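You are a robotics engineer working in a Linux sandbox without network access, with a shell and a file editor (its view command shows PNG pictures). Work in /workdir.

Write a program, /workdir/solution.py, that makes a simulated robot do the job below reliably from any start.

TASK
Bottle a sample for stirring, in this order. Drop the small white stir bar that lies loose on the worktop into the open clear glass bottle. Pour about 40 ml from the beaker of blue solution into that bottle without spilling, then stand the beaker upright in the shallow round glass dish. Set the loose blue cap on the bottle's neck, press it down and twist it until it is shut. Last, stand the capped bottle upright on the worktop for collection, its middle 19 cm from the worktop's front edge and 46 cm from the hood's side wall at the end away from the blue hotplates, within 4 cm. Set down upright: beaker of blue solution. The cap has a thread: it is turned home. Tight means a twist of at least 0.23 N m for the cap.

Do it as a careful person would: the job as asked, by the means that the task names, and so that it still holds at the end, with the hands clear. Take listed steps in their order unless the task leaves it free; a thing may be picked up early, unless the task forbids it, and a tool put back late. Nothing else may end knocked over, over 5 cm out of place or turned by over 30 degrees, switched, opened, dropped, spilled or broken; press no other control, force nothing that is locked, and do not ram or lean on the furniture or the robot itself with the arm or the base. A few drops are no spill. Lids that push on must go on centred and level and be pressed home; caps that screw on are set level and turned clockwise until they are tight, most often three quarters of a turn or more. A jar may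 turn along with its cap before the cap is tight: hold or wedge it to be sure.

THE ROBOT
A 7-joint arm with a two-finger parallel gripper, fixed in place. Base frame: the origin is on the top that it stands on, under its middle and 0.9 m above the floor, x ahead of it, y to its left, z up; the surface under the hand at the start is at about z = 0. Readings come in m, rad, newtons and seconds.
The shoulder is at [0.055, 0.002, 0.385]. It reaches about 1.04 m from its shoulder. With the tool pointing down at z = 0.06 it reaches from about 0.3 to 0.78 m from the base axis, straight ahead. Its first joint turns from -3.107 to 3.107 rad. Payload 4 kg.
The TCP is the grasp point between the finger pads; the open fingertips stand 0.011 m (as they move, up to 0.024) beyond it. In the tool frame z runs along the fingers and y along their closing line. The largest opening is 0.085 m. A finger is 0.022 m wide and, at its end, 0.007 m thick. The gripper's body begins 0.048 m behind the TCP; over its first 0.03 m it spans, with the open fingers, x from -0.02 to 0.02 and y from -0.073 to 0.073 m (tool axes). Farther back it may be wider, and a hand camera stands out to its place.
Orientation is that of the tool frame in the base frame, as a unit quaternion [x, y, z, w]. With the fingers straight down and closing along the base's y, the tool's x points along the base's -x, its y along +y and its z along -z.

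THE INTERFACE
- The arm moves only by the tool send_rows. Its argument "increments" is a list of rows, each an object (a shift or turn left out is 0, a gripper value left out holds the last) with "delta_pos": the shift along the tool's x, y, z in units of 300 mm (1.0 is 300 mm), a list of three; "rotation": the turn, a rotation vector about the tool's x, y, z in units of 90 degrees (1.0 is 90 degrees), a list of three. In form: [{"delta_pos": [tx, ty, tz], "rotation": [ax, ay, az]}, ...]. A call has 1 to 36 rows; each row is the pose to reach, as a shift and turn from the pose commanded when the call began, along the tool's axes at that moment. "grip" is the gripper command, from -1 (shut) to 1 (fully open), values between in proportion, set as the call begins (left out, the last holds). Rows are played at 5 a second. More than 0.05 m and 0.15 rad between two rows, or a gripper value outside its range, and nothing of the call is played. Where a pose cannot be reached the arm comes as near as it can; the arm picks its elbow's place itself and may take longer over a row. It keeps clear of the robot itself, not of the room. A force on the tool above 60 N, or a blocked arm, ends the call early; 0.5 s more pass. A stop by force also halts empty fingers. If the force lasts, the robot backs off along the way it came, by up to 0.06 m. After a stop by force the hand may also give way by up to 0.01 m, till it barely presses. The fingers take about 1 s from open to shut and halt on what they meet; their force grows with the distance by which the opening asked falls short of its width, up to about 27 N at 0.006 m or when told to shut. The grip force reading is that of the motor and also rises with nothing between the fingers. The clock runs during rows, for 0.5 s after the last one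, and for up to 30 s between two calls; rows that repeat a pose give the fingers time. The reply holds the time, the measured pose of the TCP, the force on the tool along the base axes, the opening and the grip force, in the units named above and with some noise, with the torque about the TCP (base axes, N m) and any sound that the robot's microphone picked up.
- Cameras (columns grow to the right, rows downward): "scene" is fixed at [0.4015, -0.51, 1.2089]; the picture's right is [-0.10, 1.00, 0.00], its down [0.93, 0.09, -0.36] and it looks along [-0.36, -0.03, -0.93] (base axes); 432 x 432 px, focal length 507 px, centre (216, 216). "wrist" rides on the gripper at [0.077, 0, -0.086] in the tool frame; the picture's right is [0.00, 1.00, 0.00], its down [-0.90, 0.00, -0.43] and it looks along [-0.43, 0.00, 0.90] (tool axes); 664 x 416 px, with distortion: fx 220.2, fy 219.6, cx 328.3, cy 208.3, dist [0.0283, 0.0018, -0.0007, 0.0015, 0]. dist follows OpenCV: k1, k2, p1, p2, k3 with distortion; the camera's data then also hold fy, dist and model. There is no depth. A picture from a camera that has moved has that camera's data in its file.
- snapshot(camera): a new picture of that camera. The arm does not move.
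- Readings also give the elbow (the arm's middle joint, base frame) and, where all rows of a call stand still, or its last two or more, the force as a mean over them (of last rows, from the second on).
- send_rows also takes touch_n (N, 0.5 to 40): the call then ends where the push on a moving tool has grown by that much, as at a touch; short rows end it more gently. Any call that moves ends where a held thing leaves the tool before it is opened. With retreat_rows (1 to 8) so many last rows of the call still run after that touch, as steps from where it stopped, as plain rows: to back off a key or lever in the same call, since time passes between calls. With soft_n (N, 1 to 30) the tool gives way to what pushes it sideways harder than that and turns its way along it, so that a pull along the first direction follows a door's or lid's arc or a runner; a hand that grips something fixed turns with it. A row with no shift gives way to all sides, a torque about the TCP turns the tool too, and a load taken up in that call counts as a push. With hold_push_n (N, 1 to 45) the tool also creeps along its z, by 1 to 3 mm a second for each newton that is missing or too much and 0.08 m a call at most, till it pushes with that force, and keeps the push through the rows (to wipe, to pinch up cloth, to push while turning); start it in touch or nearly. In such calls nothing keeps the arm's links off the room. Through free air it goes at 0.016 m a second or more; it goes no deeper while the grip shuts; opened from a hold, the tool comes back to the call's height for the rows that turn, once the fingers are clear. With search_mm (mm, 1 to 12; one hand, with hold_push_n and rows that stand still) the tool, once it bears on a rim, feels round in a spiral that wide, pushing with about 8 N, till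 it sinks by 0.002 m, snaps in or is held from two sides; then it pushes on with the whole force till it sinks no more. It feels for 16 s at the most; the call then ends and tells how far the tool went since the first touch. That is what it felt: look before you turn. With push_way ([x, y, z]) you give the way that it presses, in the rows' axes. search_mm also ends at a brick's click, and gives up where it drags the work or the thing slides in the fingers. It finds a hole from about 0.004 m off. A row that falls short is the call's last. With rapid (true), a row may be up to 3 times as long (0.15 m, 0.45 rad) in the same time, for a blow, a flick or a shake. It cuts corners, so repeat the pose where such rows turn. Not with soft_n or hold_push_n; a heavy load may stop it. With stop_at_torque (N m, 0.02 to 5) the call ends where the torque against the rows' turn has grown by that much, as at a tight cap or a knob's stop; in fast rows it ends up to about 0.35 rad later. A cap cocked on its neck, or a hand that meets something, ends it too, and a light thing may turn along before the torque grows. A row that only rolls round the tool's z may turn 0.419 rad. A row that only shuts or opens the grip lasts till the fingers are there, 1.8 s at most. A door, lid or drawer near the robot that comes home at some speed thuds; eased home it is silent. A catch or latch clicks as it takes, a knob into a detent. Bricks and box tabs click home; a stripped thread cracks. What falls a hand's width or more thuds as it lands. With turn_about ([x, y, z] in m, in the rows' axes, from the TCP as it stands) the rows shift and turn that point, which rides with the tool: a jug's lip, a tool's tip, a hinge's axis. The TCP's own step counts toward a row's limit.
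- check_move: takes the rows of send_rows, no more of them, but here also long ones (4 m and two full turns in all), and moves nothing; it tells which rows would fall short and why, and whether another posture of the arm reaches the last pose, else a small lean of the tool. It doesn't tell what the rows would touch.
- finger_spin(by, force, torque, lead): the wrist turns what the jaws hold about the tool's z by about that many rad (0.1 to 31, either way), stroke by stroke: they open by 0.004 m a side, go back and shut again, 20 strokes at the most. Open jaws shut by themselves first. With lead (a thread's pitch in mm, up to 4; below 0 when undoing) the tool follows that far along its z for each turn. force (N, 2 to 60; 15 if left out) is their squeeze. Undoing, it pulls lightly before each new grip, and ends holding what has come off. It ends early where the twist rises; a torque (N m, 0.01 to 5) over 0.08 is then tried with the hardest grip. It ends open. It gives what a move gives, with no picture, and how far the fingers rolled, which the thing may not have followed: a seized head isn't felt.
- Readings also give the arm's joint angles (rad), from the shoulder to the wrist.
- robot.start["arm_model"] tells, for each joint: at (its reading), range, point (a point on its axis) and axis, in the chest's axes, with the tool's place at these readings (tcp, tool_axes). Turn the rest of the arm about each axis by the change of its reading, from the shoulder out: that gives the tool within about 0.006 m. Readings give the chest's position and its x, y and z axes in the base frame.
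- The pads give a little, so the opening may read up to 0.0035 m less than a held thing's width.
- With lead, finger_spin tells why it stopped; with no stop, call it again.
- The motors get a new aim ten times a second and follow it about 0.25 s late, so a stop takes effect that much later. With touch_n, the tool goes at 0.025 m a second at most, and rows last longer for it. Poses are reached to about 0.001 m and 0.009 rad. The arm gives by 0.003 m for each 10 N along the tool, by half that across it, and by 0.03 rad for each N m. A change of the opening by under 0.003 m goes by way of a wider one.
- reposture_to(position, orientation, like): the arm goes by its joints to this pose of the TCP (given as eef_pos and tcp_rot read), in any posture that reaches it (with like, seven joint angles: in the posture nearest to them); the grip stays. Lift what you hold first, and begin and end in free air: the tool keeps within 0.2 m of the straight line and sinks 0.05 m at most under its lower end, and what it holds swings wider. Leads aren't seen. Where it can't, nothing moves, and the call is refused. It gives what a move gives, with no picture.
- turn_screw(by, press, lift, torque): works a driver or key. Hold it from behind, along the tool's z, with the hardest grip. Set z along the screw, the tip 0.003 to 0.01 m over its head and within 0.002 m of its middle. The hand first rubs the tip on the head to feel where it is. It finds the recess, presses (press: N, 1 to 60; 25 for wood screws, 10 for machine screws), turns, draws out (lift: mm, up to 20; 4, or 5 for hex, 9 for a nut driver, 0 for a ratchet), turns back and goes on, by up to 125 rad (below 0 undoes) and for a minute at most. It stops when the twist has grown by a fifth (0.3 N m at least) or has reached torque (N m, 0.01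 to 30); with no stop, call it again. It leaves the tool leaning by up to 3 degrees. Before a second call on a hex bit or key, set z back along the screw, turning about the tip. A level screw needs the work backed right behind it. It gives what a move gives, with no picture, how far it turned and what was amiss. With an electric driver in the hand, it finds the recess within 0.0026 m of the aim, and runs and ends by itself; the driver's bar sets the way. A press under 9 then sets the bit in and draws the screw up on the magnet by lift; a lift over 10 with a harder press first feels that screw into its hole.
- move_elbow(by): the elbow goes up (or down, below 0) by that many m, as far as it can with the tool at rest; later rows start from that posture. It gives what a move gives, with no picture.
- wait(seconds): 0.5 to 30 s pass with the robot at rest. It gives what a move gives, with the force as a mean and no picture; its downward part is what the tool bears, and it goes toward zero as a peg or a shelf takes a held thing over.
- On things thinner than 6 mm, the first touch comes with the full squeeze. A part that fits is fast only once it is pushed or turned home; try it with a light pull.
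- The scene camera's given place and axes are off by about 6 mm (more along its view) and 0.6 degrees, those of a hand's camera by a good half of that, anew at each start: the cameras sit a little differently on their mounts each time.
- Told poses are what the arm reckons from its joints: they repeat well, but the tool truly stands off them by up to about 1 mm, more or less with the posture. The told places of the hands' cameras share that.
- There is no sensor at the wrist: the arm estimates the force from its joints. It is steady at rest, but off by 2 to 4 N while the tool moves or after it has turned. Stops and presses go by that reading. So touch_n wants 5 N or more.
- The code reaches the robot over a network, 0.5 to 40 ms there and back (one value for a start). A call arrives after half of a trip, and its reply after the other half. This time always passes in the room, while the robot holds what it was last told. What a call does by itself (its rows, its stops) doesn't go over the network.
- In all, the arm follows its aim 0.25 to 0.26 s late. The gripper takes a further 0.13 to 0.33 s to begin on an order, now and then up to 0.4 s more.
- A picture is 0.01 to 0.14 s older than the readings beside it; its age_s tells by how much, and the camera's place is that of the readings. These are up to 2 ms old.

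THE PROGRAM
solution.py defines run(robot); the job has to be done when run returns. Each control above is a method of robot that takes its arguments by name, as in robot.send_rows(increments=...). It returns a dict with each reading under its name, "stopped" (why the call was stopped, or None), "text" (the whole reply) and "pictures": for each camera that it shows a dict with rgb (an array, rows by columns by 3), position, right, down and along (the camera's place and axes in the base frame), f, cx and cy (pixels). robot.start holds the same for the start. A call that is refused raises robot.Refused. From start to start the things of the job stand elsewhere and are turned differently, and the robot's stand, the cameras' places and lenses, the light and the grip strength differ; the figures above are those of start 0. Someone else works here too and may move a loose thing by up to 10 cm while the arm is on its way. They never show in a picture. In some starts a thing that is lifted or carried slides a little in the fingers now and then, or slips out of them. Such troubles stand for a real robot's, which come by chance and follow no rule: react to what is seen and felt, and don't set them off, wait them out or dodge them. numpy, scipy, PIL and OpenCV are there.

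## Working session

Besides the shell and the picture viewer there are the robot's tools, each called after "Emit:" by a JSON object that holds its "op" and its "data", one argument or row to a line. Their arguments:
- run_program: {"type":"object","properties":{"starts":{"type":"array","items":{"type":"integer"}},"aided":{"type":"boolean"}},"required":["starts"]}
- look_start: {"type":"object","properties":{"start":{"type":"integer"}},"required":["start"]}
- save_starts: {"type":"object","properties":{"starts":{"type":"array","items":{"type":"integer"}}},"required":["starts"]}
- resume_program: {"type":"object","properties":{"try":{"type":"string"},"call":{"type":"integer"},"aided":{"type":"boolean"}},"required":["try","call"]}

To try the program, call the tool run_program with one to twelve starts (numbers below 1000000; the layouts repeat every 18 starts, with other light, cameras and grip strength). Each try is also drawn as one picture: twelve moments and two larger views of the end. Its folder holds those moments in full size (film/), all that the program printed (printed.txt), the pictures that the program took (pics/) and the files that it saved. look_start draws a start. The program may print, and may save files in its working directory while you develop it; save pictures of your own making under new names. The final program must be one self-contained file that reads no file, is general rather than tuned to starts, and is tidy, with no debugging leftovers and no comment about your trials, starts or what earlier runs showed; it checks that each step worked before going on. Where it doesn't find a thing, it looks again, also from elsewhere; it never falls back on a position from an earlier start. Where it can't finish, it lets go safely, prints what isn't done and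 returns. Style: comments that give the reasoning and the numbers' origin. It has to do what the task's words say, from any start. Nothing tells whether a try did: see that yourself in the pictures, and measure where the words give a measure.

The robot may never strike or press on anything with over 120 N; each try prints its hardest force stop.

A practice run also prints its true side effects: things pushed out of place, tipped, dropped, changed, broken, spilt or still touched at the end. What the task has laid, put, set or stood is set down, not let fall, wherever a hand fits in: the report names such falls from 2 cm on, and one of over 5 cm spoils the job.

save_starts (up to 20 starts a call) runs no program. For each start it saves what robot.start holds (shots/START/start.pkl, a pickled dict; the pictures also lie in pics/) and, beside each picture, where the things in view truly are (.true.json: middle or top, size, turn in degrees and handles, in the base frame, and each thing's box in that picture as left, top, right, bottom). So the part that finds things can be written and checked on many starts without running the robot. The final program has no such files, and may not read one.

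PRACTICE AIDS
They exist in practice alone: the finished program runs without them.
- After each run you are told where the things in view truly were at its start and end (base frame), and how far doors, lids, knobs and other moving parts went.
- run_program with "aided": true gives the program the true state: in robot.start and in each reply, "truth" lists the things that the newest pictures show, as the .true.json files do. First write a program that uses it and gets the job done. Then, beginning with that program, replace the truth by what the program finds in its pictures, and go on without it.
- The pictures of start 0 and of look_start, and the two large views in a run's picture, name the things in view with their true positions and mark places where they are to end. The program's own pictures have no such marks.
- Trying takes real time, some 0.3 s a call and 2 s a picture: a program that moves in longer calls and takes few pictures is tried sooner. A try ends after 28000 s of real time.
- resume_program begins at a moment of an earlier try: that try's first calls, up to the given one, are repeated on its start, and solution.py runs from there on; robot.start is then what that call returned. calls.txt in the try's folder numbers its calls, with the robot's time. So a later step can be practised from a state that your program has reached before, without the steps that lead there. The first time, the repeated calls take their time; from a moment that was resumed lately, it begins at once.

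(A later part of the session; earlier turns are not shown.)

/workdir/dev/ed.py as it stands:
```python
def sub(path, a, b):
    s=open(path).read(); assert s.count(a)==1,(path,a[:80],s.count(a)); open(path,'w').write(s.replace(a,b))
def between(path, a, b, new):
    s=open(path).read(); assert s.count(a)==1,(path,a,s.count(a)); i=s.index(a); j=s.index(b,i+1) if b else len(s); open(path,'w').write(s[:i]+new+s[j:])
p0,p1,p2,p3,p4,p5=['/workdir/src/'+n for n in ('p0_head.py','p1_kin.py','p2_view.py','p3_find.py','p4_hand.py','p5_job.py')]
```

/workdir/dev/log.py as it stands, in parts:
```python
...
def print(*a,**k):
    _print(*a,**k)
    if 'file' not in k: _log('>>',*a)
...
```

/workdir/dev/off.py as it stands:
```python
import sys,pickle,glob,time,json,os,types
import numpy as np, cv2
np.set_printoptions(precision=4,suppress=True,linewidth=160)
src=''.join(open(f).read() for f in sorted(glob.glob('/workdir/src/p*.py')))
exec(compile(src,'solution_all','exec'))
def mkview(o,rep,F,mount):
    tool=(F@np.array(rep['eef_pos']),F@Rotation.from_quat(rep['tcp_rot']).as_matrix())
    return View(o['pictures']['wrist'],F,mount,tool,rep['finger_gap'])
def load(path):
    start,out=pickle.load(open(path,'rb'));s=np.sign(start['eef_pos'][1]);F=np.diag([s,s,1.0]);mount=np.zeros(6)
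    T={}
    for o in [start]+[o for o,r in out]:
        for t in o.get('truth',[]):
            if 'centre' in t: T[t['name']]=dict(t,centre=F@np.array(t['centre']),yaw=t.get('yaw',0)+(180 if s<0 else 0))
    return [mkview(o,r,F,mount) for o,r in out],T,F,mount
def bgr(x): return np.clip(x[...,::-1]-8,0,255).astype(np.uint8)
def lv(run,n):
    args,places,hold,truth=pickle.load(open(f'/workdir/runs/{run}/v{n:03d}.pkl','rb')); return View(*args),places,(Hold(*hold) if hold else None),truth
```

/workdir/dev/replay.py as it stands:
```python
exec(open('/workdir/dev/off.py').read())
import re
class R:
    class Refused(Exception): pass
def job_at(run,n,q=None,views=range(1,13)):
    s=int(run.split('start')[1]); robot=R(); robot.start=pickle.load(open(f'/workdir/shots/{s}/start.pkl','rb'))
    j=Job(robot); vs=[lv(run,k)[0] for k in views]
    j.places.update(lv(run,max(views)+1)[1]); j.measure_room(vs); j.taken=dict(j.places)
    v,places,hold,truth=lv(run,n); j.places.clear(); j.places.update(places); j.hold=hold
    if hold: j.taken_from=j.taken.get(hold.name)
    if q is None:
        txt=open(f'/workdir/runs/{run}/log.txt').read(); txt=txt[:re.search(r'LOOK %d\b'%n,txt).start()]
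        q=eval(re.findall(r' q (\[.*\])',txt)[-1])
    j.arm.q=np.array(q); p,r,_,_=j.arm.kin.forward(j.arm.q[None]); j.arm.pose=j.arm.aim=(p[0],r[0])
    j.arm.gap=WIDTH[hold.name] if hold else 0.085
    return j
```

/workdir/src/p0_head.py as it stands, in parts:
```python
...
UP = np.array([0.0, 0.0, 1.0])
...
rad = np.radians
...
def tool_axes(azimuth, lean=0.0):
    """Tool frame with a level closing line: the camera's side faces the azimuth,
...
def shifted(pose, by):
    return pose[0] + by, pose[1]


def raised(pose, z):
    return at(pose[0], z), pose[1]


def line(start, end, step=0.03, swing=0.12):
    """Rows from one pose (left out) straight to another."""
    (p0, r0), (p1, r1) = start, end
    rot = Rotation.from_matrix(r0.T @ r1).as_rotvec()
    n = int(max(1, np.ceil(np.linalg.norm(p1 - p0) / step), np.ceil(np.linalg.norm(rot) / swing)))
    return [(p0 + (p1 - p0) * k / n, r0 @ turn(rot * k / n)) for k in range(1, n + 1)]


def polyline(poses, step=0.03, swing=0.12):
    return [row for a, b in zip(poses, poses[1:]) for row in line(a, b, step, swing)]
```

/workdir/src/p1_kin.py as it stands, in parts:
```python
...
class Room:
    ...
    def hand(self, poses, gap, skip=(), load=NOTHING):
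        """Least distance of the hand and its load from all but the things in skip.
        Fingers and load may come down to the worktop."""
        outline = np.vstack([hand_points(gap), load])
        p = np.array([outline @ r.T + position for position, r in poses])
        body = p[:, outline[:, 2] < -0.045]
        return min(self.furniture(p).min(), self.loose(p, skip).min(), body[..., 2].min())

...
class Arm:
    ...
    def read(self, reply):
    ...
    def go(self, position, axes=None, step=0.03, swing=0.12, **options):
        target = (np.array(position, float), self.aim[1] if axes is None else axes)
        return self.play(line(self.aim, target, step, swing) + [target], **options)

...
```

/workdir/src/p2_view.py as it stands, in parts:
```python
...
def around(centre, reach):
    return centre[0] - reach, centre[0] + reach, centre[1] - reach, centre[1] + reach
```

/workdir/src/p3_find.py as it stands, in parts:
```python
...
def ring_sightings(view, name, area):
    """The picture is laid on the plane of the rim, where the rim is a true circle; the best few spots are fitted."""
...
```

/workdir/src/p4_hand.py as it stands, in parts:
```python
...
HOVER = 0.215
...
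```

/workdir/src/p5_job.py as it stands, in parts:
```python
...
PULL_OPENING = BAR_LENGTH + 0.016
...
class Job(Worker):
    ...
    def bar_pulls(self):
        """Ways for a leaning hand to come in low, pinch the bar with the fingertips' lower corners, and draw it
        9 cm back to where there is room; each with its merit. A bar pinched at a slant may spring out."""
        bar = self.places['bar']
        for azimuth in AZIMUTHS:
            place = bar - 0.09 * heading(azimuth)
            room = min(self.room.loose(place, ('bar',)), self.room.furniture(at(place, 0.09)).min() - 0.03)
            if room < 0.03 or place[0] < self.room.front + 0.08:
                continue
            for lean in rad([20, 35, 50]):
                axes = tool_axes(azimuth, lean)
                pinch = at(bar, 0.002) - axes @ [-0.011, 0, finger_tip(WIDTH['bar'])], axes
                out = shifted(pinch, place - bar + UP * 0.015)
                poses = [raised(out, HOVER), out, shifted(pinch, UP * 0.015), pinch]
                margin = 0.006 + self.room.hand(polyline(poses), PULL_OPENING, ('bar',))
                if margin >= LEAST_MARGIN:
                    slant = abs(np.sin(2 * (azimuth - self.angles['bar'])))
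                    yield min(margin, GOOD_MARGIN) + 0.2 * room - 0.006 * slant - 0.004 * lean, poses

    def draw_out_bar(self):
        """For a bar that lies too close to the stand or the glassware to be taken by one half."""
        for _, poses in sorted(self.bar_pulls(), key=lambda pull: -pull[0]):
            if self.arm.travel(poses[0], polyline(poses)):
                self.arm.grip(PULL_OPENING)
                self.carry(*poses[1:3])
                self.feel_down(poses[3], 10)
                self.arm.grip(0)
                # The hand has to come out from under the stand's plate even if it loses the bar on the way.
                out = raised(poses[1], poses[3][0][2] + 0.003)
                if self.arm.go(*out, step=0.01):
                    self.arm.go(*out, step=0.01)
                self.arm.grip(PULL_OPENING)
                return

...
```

Emit:
{"op": "run_program", "data": {
  "starts": [225,230,377,333,340]
}}

```text
start 225: the program ran to its end; ended at 153 s after 89 calls; force stops 0; side effects: none; picture: runs/054_start225/film.png
truly, at the start (base frame, m): long stir bar middle [-0.042, 0.43, 0.005], turned 139.0 degrees; sample bottle middle [0.004, 0.521, 0.068], turned -77.0 degrees; beaker of blue solution middle [0.101, 0.506, 0.038], turned -7.0 degrees; glass dish middle [0.038, 0.781, 0.007], turned 53.0 degrees; hood worktop front top [0.015, 0.41, 0.0], turned -90.0 degrees; conical flask middle [0.21, 0.38, 0.073], turned -90.0 degrees
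truly, at the end (base frame, m): long stir bar middle [-0.042, 0.43, 0.005], turned 139.0 degrees; sample bottle middle [0.004, 0.521, 0.068], turned -77.0 degrees; beaker of blue solution middle [0.101, 0.506, 0.038], turned -7.0 degrees; glass dish middle [0.038, 0.781, 0.007], turned 53.0 degrees; hood worktop front top [0.015, 0.41, 0.0], turned -90.0 degrees; conical flask middle [0.21, 0.38, 0.073], turned -90.0 degrees; lab beaker middle [0.21, 0.26, 0.048], turned -50.0 degrees; small funnel middle [0.33, 0.38, 0.048], turned -90.0 degrees; cork ring middle [0.335, 0.52, 0.015], turned -90.0 degrees; cap middle [0.01, 0.62, 0.013], turned -90.0 degrees; beaker of water middle [0.21, 0.15, 0.048], turned -90.0 degrees; sponge middle [0.325, 0.635, 0.016]; test tube middle [0.454, 0.499, 0.079], turned 158.0 degrees; digital probe thermometer middle [0.402, 0.261, 0.007], turned -90.0 degrees; test tube middle [0.454, 0.529, 0.079], turned 158.0 degrees; teaspoon middle [0.18, 0.75, 0.007], turned -85.0 degrees
truly, parts that move: water valve turns from 0 (shut) to 180 (open) degrees: 0 at the start, 0 to 0 on the way, 0 at the end; digital scale tare button slides from 0 (shut) to 2 (open) mm: -0 at the start, -0 to -0 on the way, -0 at the end; hood fan switch turns from -11 (shut) to 11 (open) degrees: 11 at the start, 11 to 11 on the way, 11 at the end; hood light switch turns from -11 (shut) to 11 (open) degrees: 11 at the start, 11 to 11 on the way, 11 at the end; dial turns from 0 (shut) to 355 (open) degrees: 0 at the start, 0 to 0 on the way, 0 at the end
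blocks 0 refused 0
skew 70 lean 25 from [-0.042  0.431] to [-0.042  0.431] moved 0.000
skew 35 lean 25 from [-0.042  0.431] to [-0.042  0.431] moved 0.000

start 230: the program ran to its end; ended at 189 s after 102 calls; force stops 0; side effects: none; picture: runs/054_start230/film.png
truly, at the start (base frame, m): long stir bar middle [0.13, 0.56, 0.005], turned -8.0 degrees; sample bottle middle [0.024, 0.49, 0.068], turned 95.0 degrees; beaker of blue solution middle [-0.042, 0.732, 0.038], turned 70.0 degrees; glass dish middle [0.034, 0.901, 0.007], turned -47.0 degrees; hood worktop front top [0.015, 0.41, 0.0], turned -90.0 degrees; conical flask middle [0.21, 0.38, 0.073], turned -90.0 degrees; lab beaker middle [0.21, 0.26, 0.048], turned -50.0 degrees; small funnel middle [0.33, 0.38, 0.048], turned -90.0 degrees
truly, at the end (base frame, m): long stir bar middle [0.116, 0.583, 0.005], turned -49.0 degrees; sample bottle middle [0.024, 0.49, 0.068], turned 95.0 degrees; beaker of blue solution middle [-0.042, 0.732, 0.038], turned 70.0 degrees; glass dish middle [0.034, 0.901, 0.007], turned -47.0 degrees; hood worktop front top [0.015, 0.41, 0.0], turned -90.0 degrees; conical flask middle [0.21, 0.38, 0.073], turned -90.0 degrees; lab beaker middle [0.21, 0.26, 0.048], turned -50.0 degrees; small funnel middle [0.33, 0.38, 0.048], turned -90.0 degrees; cork ring middle [0.335, 0.52, 0.015], turned -90.0 degrees; cap middle [0.01, 0.62, 0.013], turned -90.0 degrees; beaker of water middle [0.21, 0.15, 0.048], turned -90.0 degrees; test tube middle [0.458, 0.408, 0.079], turned 107.0 degrees; sponge middle [0.325, 0.635, 0.016]; test tube middle [0.458, 0.468, 0.079], turned 119.0 degrees; test tube middle [0.454, 0.499, 0.079], turned 158.0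 degrees; digital probe thermometer middle [0.402, 0.261, 0.007], turned -90.0 degrees
truly, parts that move: water valve turns from 0 (shut) to 180 (open) degrees: 0 at the start, 0 to 0 on the way, 0 at the end; digital scale tare button slides from 0 (shut) to 2 (open) mm: -0 at the start, -0 to -0 on the way, -0 at the end; hood fan switch turns from -11 (shut) to 11 (open) degrees: 11 at the start, 11 to 11 on the way, 11 at the end; hood light switch turns from -11 (shut) to 11 (open) degrees: 11 at the start, 11 to 11 on the way, 11 at the end; dial turns from 0 (shut) to 355 (open) degrees: 0 at the start, 0 to 0 on the way, 0 at the end
blocks 0 refused 1
skew 90 lean 25 from [0.13  0.561] to [0.13  0.561] moved 0.000
   pinch gap 0.0081
skew 45 lean 20 from [0.13  0.561] to [0.116 0.584] moved 0.027

start 377: the program ran to its end; ended at 213 s after 101 calls; force stops 0; side effects: none; picture: runs/054_start377/film.png
truly, at the start (base frame, m): long stir bar middle [0.036, 0.258, 0.005], turned 157.0 degrees; sample bottle middle [0.018, 0.548, 0.068], turned -179.0 degrees; beaker of blue solution middle [0.116, 0.58, 0.038], turned -82.0 degrees; glass dish middle [0.003, 0.735, 0.007], turned 39.0 degrees; hood worktop front top [0.015, 0.41, 0.0], turned -90.0 degrees; conical flask middle [0.21, 0.38, 0.073], turned -90.0 degrees; lab beaker middle [0.21, 0.26, 0.048], turned -50.0 degrees
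truly, at the end (base frame, m): long stir bar middle [-0.078, 0.35, 0.005], turned 101.0 degrees; sample bottle middle [0.018, 0.548, 0.068], turned -179.0 degrees; beaker of blue solution middle [0.116, 0.58, 0.038], turned -82.0 degrees; glass dish middle [0.003, 0.735, 0.007], turned 39.0 degrees; hood worktop front top [0.015, 0.41, 0.0], turned -90.0 degrees; conical flask middle [0.21, 0.38, 0.073], turned -90.0 degrees; lab beaker middle [0.21, 0.26, 0.048], turned -50.0 degrees; small funnel middle [0.33, 0.38, 0.048], turned -90.0 degrees; cork ring middle [0.335, 0.52, 0.015], turned -90.0 degrees; cap middle [0.01, 0.62, 0.013], turned -90.0 degrees; beaker of water middle [0.21, 0.15, 0.048], turned -90.0 degrees; sponge middle [0.325, 0.635, 0.016]; test tube middle [0.458, 0.408, 0.079], turned 107.0 degrees; test tube middle [0.458, 0.468, 0.079], turned 119.0 degrees; test tube middle [0.454, 0.499, 0.079], turned 158.0 degrees; digital probe thermometer middle [0.402, 0.261, 0.007], turned -90.0 degrees
truly, parts that move: water valve turns from 0 (shut) to 180 (open) degrees: 0 at the start, 0 to 0 on the way, 0 at the end; digital scale tare button slides from 0 (shut) to 2 (open) mm: -0 at the start, -0 to -0 on the way, -0 at the end; hood fan switch turns from -11 (shut) to 11 (open) degrees: 11 at the start, 11 to 11 on the way, 11 at the end; hood light switch turns from -11 (shut) to 11 (open) degrees: 11 at the start, 11 to 11 on the way, 11 at the end; dial turns from 0 (shut) to 355 (open) degrees: 0 at the start, 0 to 0 on the way, 0 at the end; nitrogen valve turns from 0 (shut) to 180 (open) degrees: 0 at the start, 0 to 0 on the way, 0 at the end
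blocks 0 refused 0
   pinch gap 0.0092
skew 55 lean 20 from [0.035 0.256] to [0.01  0.353] moved 0.100
   pinch gap 0.034
skew 80 lean 20 from [0.01  0.353] to [-0.08   0.349] moved 0.091

start 333: the program ran to its end; ended at 156 s after 89 calls; force stops 0; side effects: none; picture: runs/054_start333/film.png
truly, at the start (base frame, m): long stir bar middle [-0.042, 0.43, 0.005], turned 139.0 degrees; sample bottle middle [0.004, 0.521, 0.068], turned -77.0 degrees; beaker of blue solution middle [0.101, 0.506, 0.038], turned -7.0 degrees; glass dish middle [0.038, 0.781, 0.007], turned 53.0 degrees; hood worktop front top [0.015, 0.41, 0.0], turned -90.0 degrees; conical flask middle [0.21, 0.38, 0.073], turned -90.0 degrees; cap middle [0.01, 0.62, 0.013], turned -90.0 degrees; lab beaker middle [0.21, 0.26, 0.048], turned -50.0 degrees
truly, at the end (base frame, m): long stir bar middle [-0.042, 0.43, 0.005], turned 139.0 degrees; sample bottle middle [0.004, 0.521, 0.068], turned -77.0 degrees; beaker of blue solution middle [0.101, 0.506, 0.038], turned -7.0 degrees; glass dish middle [0.038, 0.781, 0.007], turned 53.0 degrees; hood worktop front top [0.015, 0.41, 0.0], turned -90.0 degrees; conical flask middle [0.21, 0.38, 0.073], turned -90.0 degrees; lab beaker middle [0.21, 0.26, 0.048], turned -50.0 degrees; small funnel middle [0.33, 0.38, 0.048], turned -90.0 degrees; cork ring middle [0.335, 0.52, 0.015], turned -90.0 degrees; cap middle [0.01, 0.62, 0.013], turned -90.0 degrees; beaker of water middle [0.21, 0.15, 0.048], turned -90.0 degrees; sponge middle [0.325, 0.635, 0.016]; digital probe thermometer middle [0.402, 0.261, 0.007], turned -90.0 degrees; teaspoon middle [0.18, 0.75, 0.007], turned -85.0 degrees; kitchen tongs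 middle [0.35, 0.174, 0.015], turned -90.0 degrees; measuring cylinder middle [0.47, 0.27, 0.125], turned -90.0 degrees
truly, parts that move: water valve turns from 0 (shut) to 180 (open) degrees: 0 at the start, 0 to 0 on the way, 0 at the end; digital scale tare button slides from 0 (shut) to 2 (open) mm: -0 at the start, -0 to -0 on the way, -0 at the end; hood fan switch turns from -11 (shut) to 11 (open) degrees: 11 at the start, 11 to 11 on the way, 11 at the end; hood light switch turns from -11 (shut) to 11 (open) degrees: 11 at the start, 11 to 11 on the way, 11 at the end; dial turns from 0 (shut) to 355 (open) degrees: 0 at the start, 0 to 0 on the way, 0 at the end
blocks 0 refused 0
skew 55 lean 25 from [-0.043  0.43 ] to [-0.043  0.43 ] moved 0.000
skew 80 lean 25 from [-0.043  0.43 ] to [-0.043  0.43 ] moved 0.000

start 340: the program ran to its end; ended at 209 s after 104 calls; force stops 0; side effects: none; picture: runs/054_start340/film.png
truly, at the start (base frame, m): long stir bar middle [0.041, 0.433, 0.005], turned -88.0 degrees; sample bottle middle [0.017, 0.561, 0.068], turned -170.0 degrees; beaker of blue solution middle [0.134, 0.595, 0.038], turned -40.0 degrees; glass dish middle [-0.002, 0.838, 0.007], turned 29.0 degrees; hood worktop front top [0.015, 0.46, 0.0], turned -90.0 degrees
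truly, at the end (base frame, m): long stir bar middle [-0.021, 0.434, 0.005], turned -122.0 degrees; sample bottle middle [0.018, 0.567, 0.068], turned -163.0 degrees; beaker of blue solution middle [0.134, 0.595, 0.038], turned -40.0 degrees; glass dish middle [-0.002, 0.838, 0.007], turned 29.0 degrees; hood worktop front top [0.015, 0.46, 0.0], turned -90.0 degrees; conical flask middle [0.21, 0.43, 0.073], turned -90.0 degrees; lab beaker middle [0.21, 0.31, 0.048], turned -50.0 degrees; small funnel middle [0.33, 0.43, 0.048], turned -90.0 degrees; beaker of water middle [0.21, 0.2, 0.048], turned -90.0 degrees; cork ring middle [0.335, 0.57, 0.015], turned -90.0 degrees; cap middle [0.01, 0.67, 0.013], turned -90.0 degrees; digital probe thermometer middle [0.402, 0.311, 0.007], turned -90.0 degrees; test tube middle [0.458, 0.458, 0.079], turned 107.0 degrees; kitchen tongs middle [0.35, 0.224, 0.015], turned -90.0 degrees; test tube middle [0.458, 0.518, 0.079], turned 119.0 degrees; test tube middle [0.454, 0.549, 0.079], turned 158.0 degrees
truly, parts that move: water valve turns from 0 (shut) to 180 (open) degrees: 0 at the start, 0 to 0 on the way, 0 at the end; digital scale tare button slides from 0 (shut) to 2 (open) mm: -0 at the start, -0 to -0 on the way, -0 at the end
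blocks 0 refused 0
   pinch gap 0.0341
skew 70 lean 20 from [0.04  0.432] to [-0.045  0.398] moved 0.092
   pinch gap 0.0081
skew 35 lean 20 from [-0.045  0.398] to [-0.022  0.433] moved 0.042
```

```bash
cd /workdir; r=runs/054_start340; grep -n "FOUND" $r/log.txt | cut -c1-200; awk '/gap 0.04[89]/{f=1} /^LOOK/{f=0} f{print}' $r/log.txt | sed 's/ q \[.*//; s/the commanded pose is now the measured one//' | grep -v "^CALL\|^END" | cut -c1-190; python3 - <<'EOF'
exec(open('/workdir/dev/off.py').read())
for n in range(1,37):
    try: v,places,hold,truth=lv('054_start340',n)
    except Exception: break
    s=[s for s in ring_sightings(v,'bottle',around((0.017,0.563),0.07))]
    if s: print(n,np.round(s[0].centre[:2],4),end='; ')
EOF
```

```text
36:FOUND {'beaker': [0.1351, 0.594], 'dish': [-0.0014, 0.8369], 'bottle': [0.0175, 0.5609], 'cap': [0.0099, 0.6698], 'bar': [0.0404, 0.4325]} {'beaker': 140, 'bar': -88} mount [0.8, -2.3, 1.1, -0.4, 2
  85.2 [-0.0416, 0.3999, 0.2157] az22 l20 gap 0.0491 ff 0.1 F [3.0, -3.5, 0.1] Tz 0.39
  88.7 [0.043, 0.4329, 0.0441] az22 l20 gap 0.0491 ff 0.1 F [1.6, -2.8, 0.8] Tz 0.4
  90.1 [0.0428, 0.4329, 0.0286] az22 l20 gap 0.0491 ff 0.1 F [2.1, -2.3, -0.7] Tz 0.12
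  91.4 [0.0428, 0.4327, 0.0289] az22 l20 gap 0.0341 ff 34.0 F [1.2, -2.0, -0.3] Tz 0.07
  94.1 [-0.0416, 0.3999, 0.0321] az22 l20 gap 0.0341 ff 33.9 F [0.0, -0.1, 1.4] Tz 0.02
  95.4 [-0.0415, 0.3999, 0.0321] az22 l20 gap 0.0497 ff 0.2 F [1.2, -0.3, 0.8] Tz 0.03
  98.2 [-0.0415, 0.3995, 0.215] az22 l20 gap 0.0497 ff 0.0 F [0.0, -0.1, 0.3] Tz -0.06
  99.5 [-0.0415, 0.3995, 0.215] az22 l20 gap 0.0853 ff 0.0 F [0.7, -0.5, -0.3] Tz 0.02
  102.2 [0.0008, 0.3671, 0.2465] az90 l15 gap 0.0853 ff 0.1 F [-1.1, -0.2, -1.9] Tz -0.1
  153.7 [0.0057, 0.4692, 0.2158] az-125 l20 gap 0.0491 ff 0.0 F [1.3, 2.5, -3.5] Tz -0.43
  157.2 [-0.0455, 0.3965, 0.044] az-125 l20 gap 0.0491 ff 0.2 F [0.3, 4.9, -6.0] Tz -0.22
  158.5 [-0.0457, 0.3956, 0.0287] az-125 l20 gap 0.0491 ff 0.0 F [-1.7, -2.6, 3.5] Tz -0.01
  160.0 [-0.0463, 0.3964, 0.0318] az-125 l20 gap 0.0081 ff 33.6 F [-1.4, -3.0, 5.7] Tz -0.02
  161.6 [-0.0295, 0.4231, 0.0354] az-124 l20 gap 0.0 ff 24.4 F [0.0, -1.7, 1.3] Tz 0.03 stopped in row 6: the held thing left the tool; 
  163.6 [0.0056, 0.4701, 0.0313] az-125 l20 gap 0.0 ff 24.4 F [0.5, -2.5, 4.9] Tz -0.08
  165.1 [0.0053, 0.4706, 0.0315] az-125 l20 gap 0.0491 ff 0.0 F [0.2, -1.5, 3.4] Tz 0.11
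  167.8 [0.0055, 0.4717, 0.2154] az-125 l20 gap 0.0491 ff 0.0 F [-2.4, 0.0, 1.7] Tz 0.03
  169.3 [0.0056, 0.4717, 0.2154] az-125 l20 gap 0.0853 ff 0.0 F [-1.7, -0.0, 2.2] Tz 0.0
REPOSTURE [1.296, 0.296, -0.578, 2.221, 0.523, 0.468, -0.708]
  178.5 [-0.0003, 0.3678, 0.2467] az90 l15 gap 0.0853 ff 0.0 F [-0.7, -5.4, 3.5] Tz 0.24
  179.4 [-0.0003, 0.368, 0.2475] az90 l15 gap 0.0853 ff 0.1 F [-0.6, -6.0, 3.9] Tz 0.2
2 [0.0134 0.5624]; 3 [0.0153 0.5614]; 4 [0.0138 0.5599]; 8 [0.0166 0.5562]; 9 [0.0188 0.5583]; 12 [0.0192 0.5599]; 14 [0.0171 0.5607]; 15 [0.0174 0.5612]; 16 [0.0175 0.5613]; 20 [0.0176 0.5603]; 21 [0.0179 0.5608]; 24 [0.0174 0.5609]; 26 [0.0183 0.5669]; 27 [0.0183 0.567 ]; 28 [0.0185 0.5674]; 32 [0.0185 0.5667]; 33 [0.0189 0.5674]; 36 [0.0187 0.5673]; 
```

```bash
cd /workdir; python3 - <<'EOF'
exec(open('/workdir/dev/ed.py').read())
sub(p5,'''                out = shifted(pinch, place - bar + UP * 0.015)
                poses = [raised(out, HOVER), out, shifted(pinch, UP * 0.015), pinch]
''','''                out = shifted(pinch, place - bar + UP * 0.003)
                poses = [raised(out, HOVER), shifted(out, UP * 0.012), shifted(pinch, UP * 0.015),
                         pinch, out, raised(out, HOVER)]
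''')
sub(p5,"self.room.hand(polyline(poses), PULL_OPENING, ('bar',))","self.room.hand(polyline(poses, 0.01), PULL_OPENING, ('bar',))")
sub(p5,'''                out = raised(poses[1], poses[3][0][2] + 0.003)
                if self.arm.go(*out, step=0.01):
                    self.arm.go(*out, step=0.01)
''','''                if self.arm.go(*poses[4], step=0.01):
                    self.arm.go(*poses[4], step=0.01)
''')
EOF
cat > /tmp/m.py <<'EOF'
exec(open('/workdir/dev/replay.py').read())
j=job_at('054_start340',24); j.places.update({'bottle':np.array([0.0175,0.5609,0.138]),'cap':np.array([0.0099,0.6698,0.027])})
ax=tool_axes(rad(-125),rad(20))
for z in (0.0435,0.0315): print(z,j.room.hand([(np.array([0.0056,0.4701,z]),ax)],0.049,('bar',)))
print(j.room.hand(line((np.array([0.0056,0.4701,0.215]),ax),(np.array([0.0056,0.4701,0.0435]),ax),0.005),0.049,('bar',)))
EOF
sed -i 's/j.places.update(lv(run,max(views)+1)\[1\]); /j.places.update(lv(run,max(views)+1)[1]); /' dev/replay.py; python3 /tmp/m.py
```

```text
0.0435 0.003789171655156045
0.0315 -0.001458327673998866
0.003789171655156045
```

```bash
cd /workdir; cat src/p*.py dev/log.py > solution.py; awk 'length>120' src/p*.py | wc -l; python3 -m pyflakes <(cat src/p*.py) 2>&1 | head
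```

```text
0
python3.13: No module named pyflakes
```

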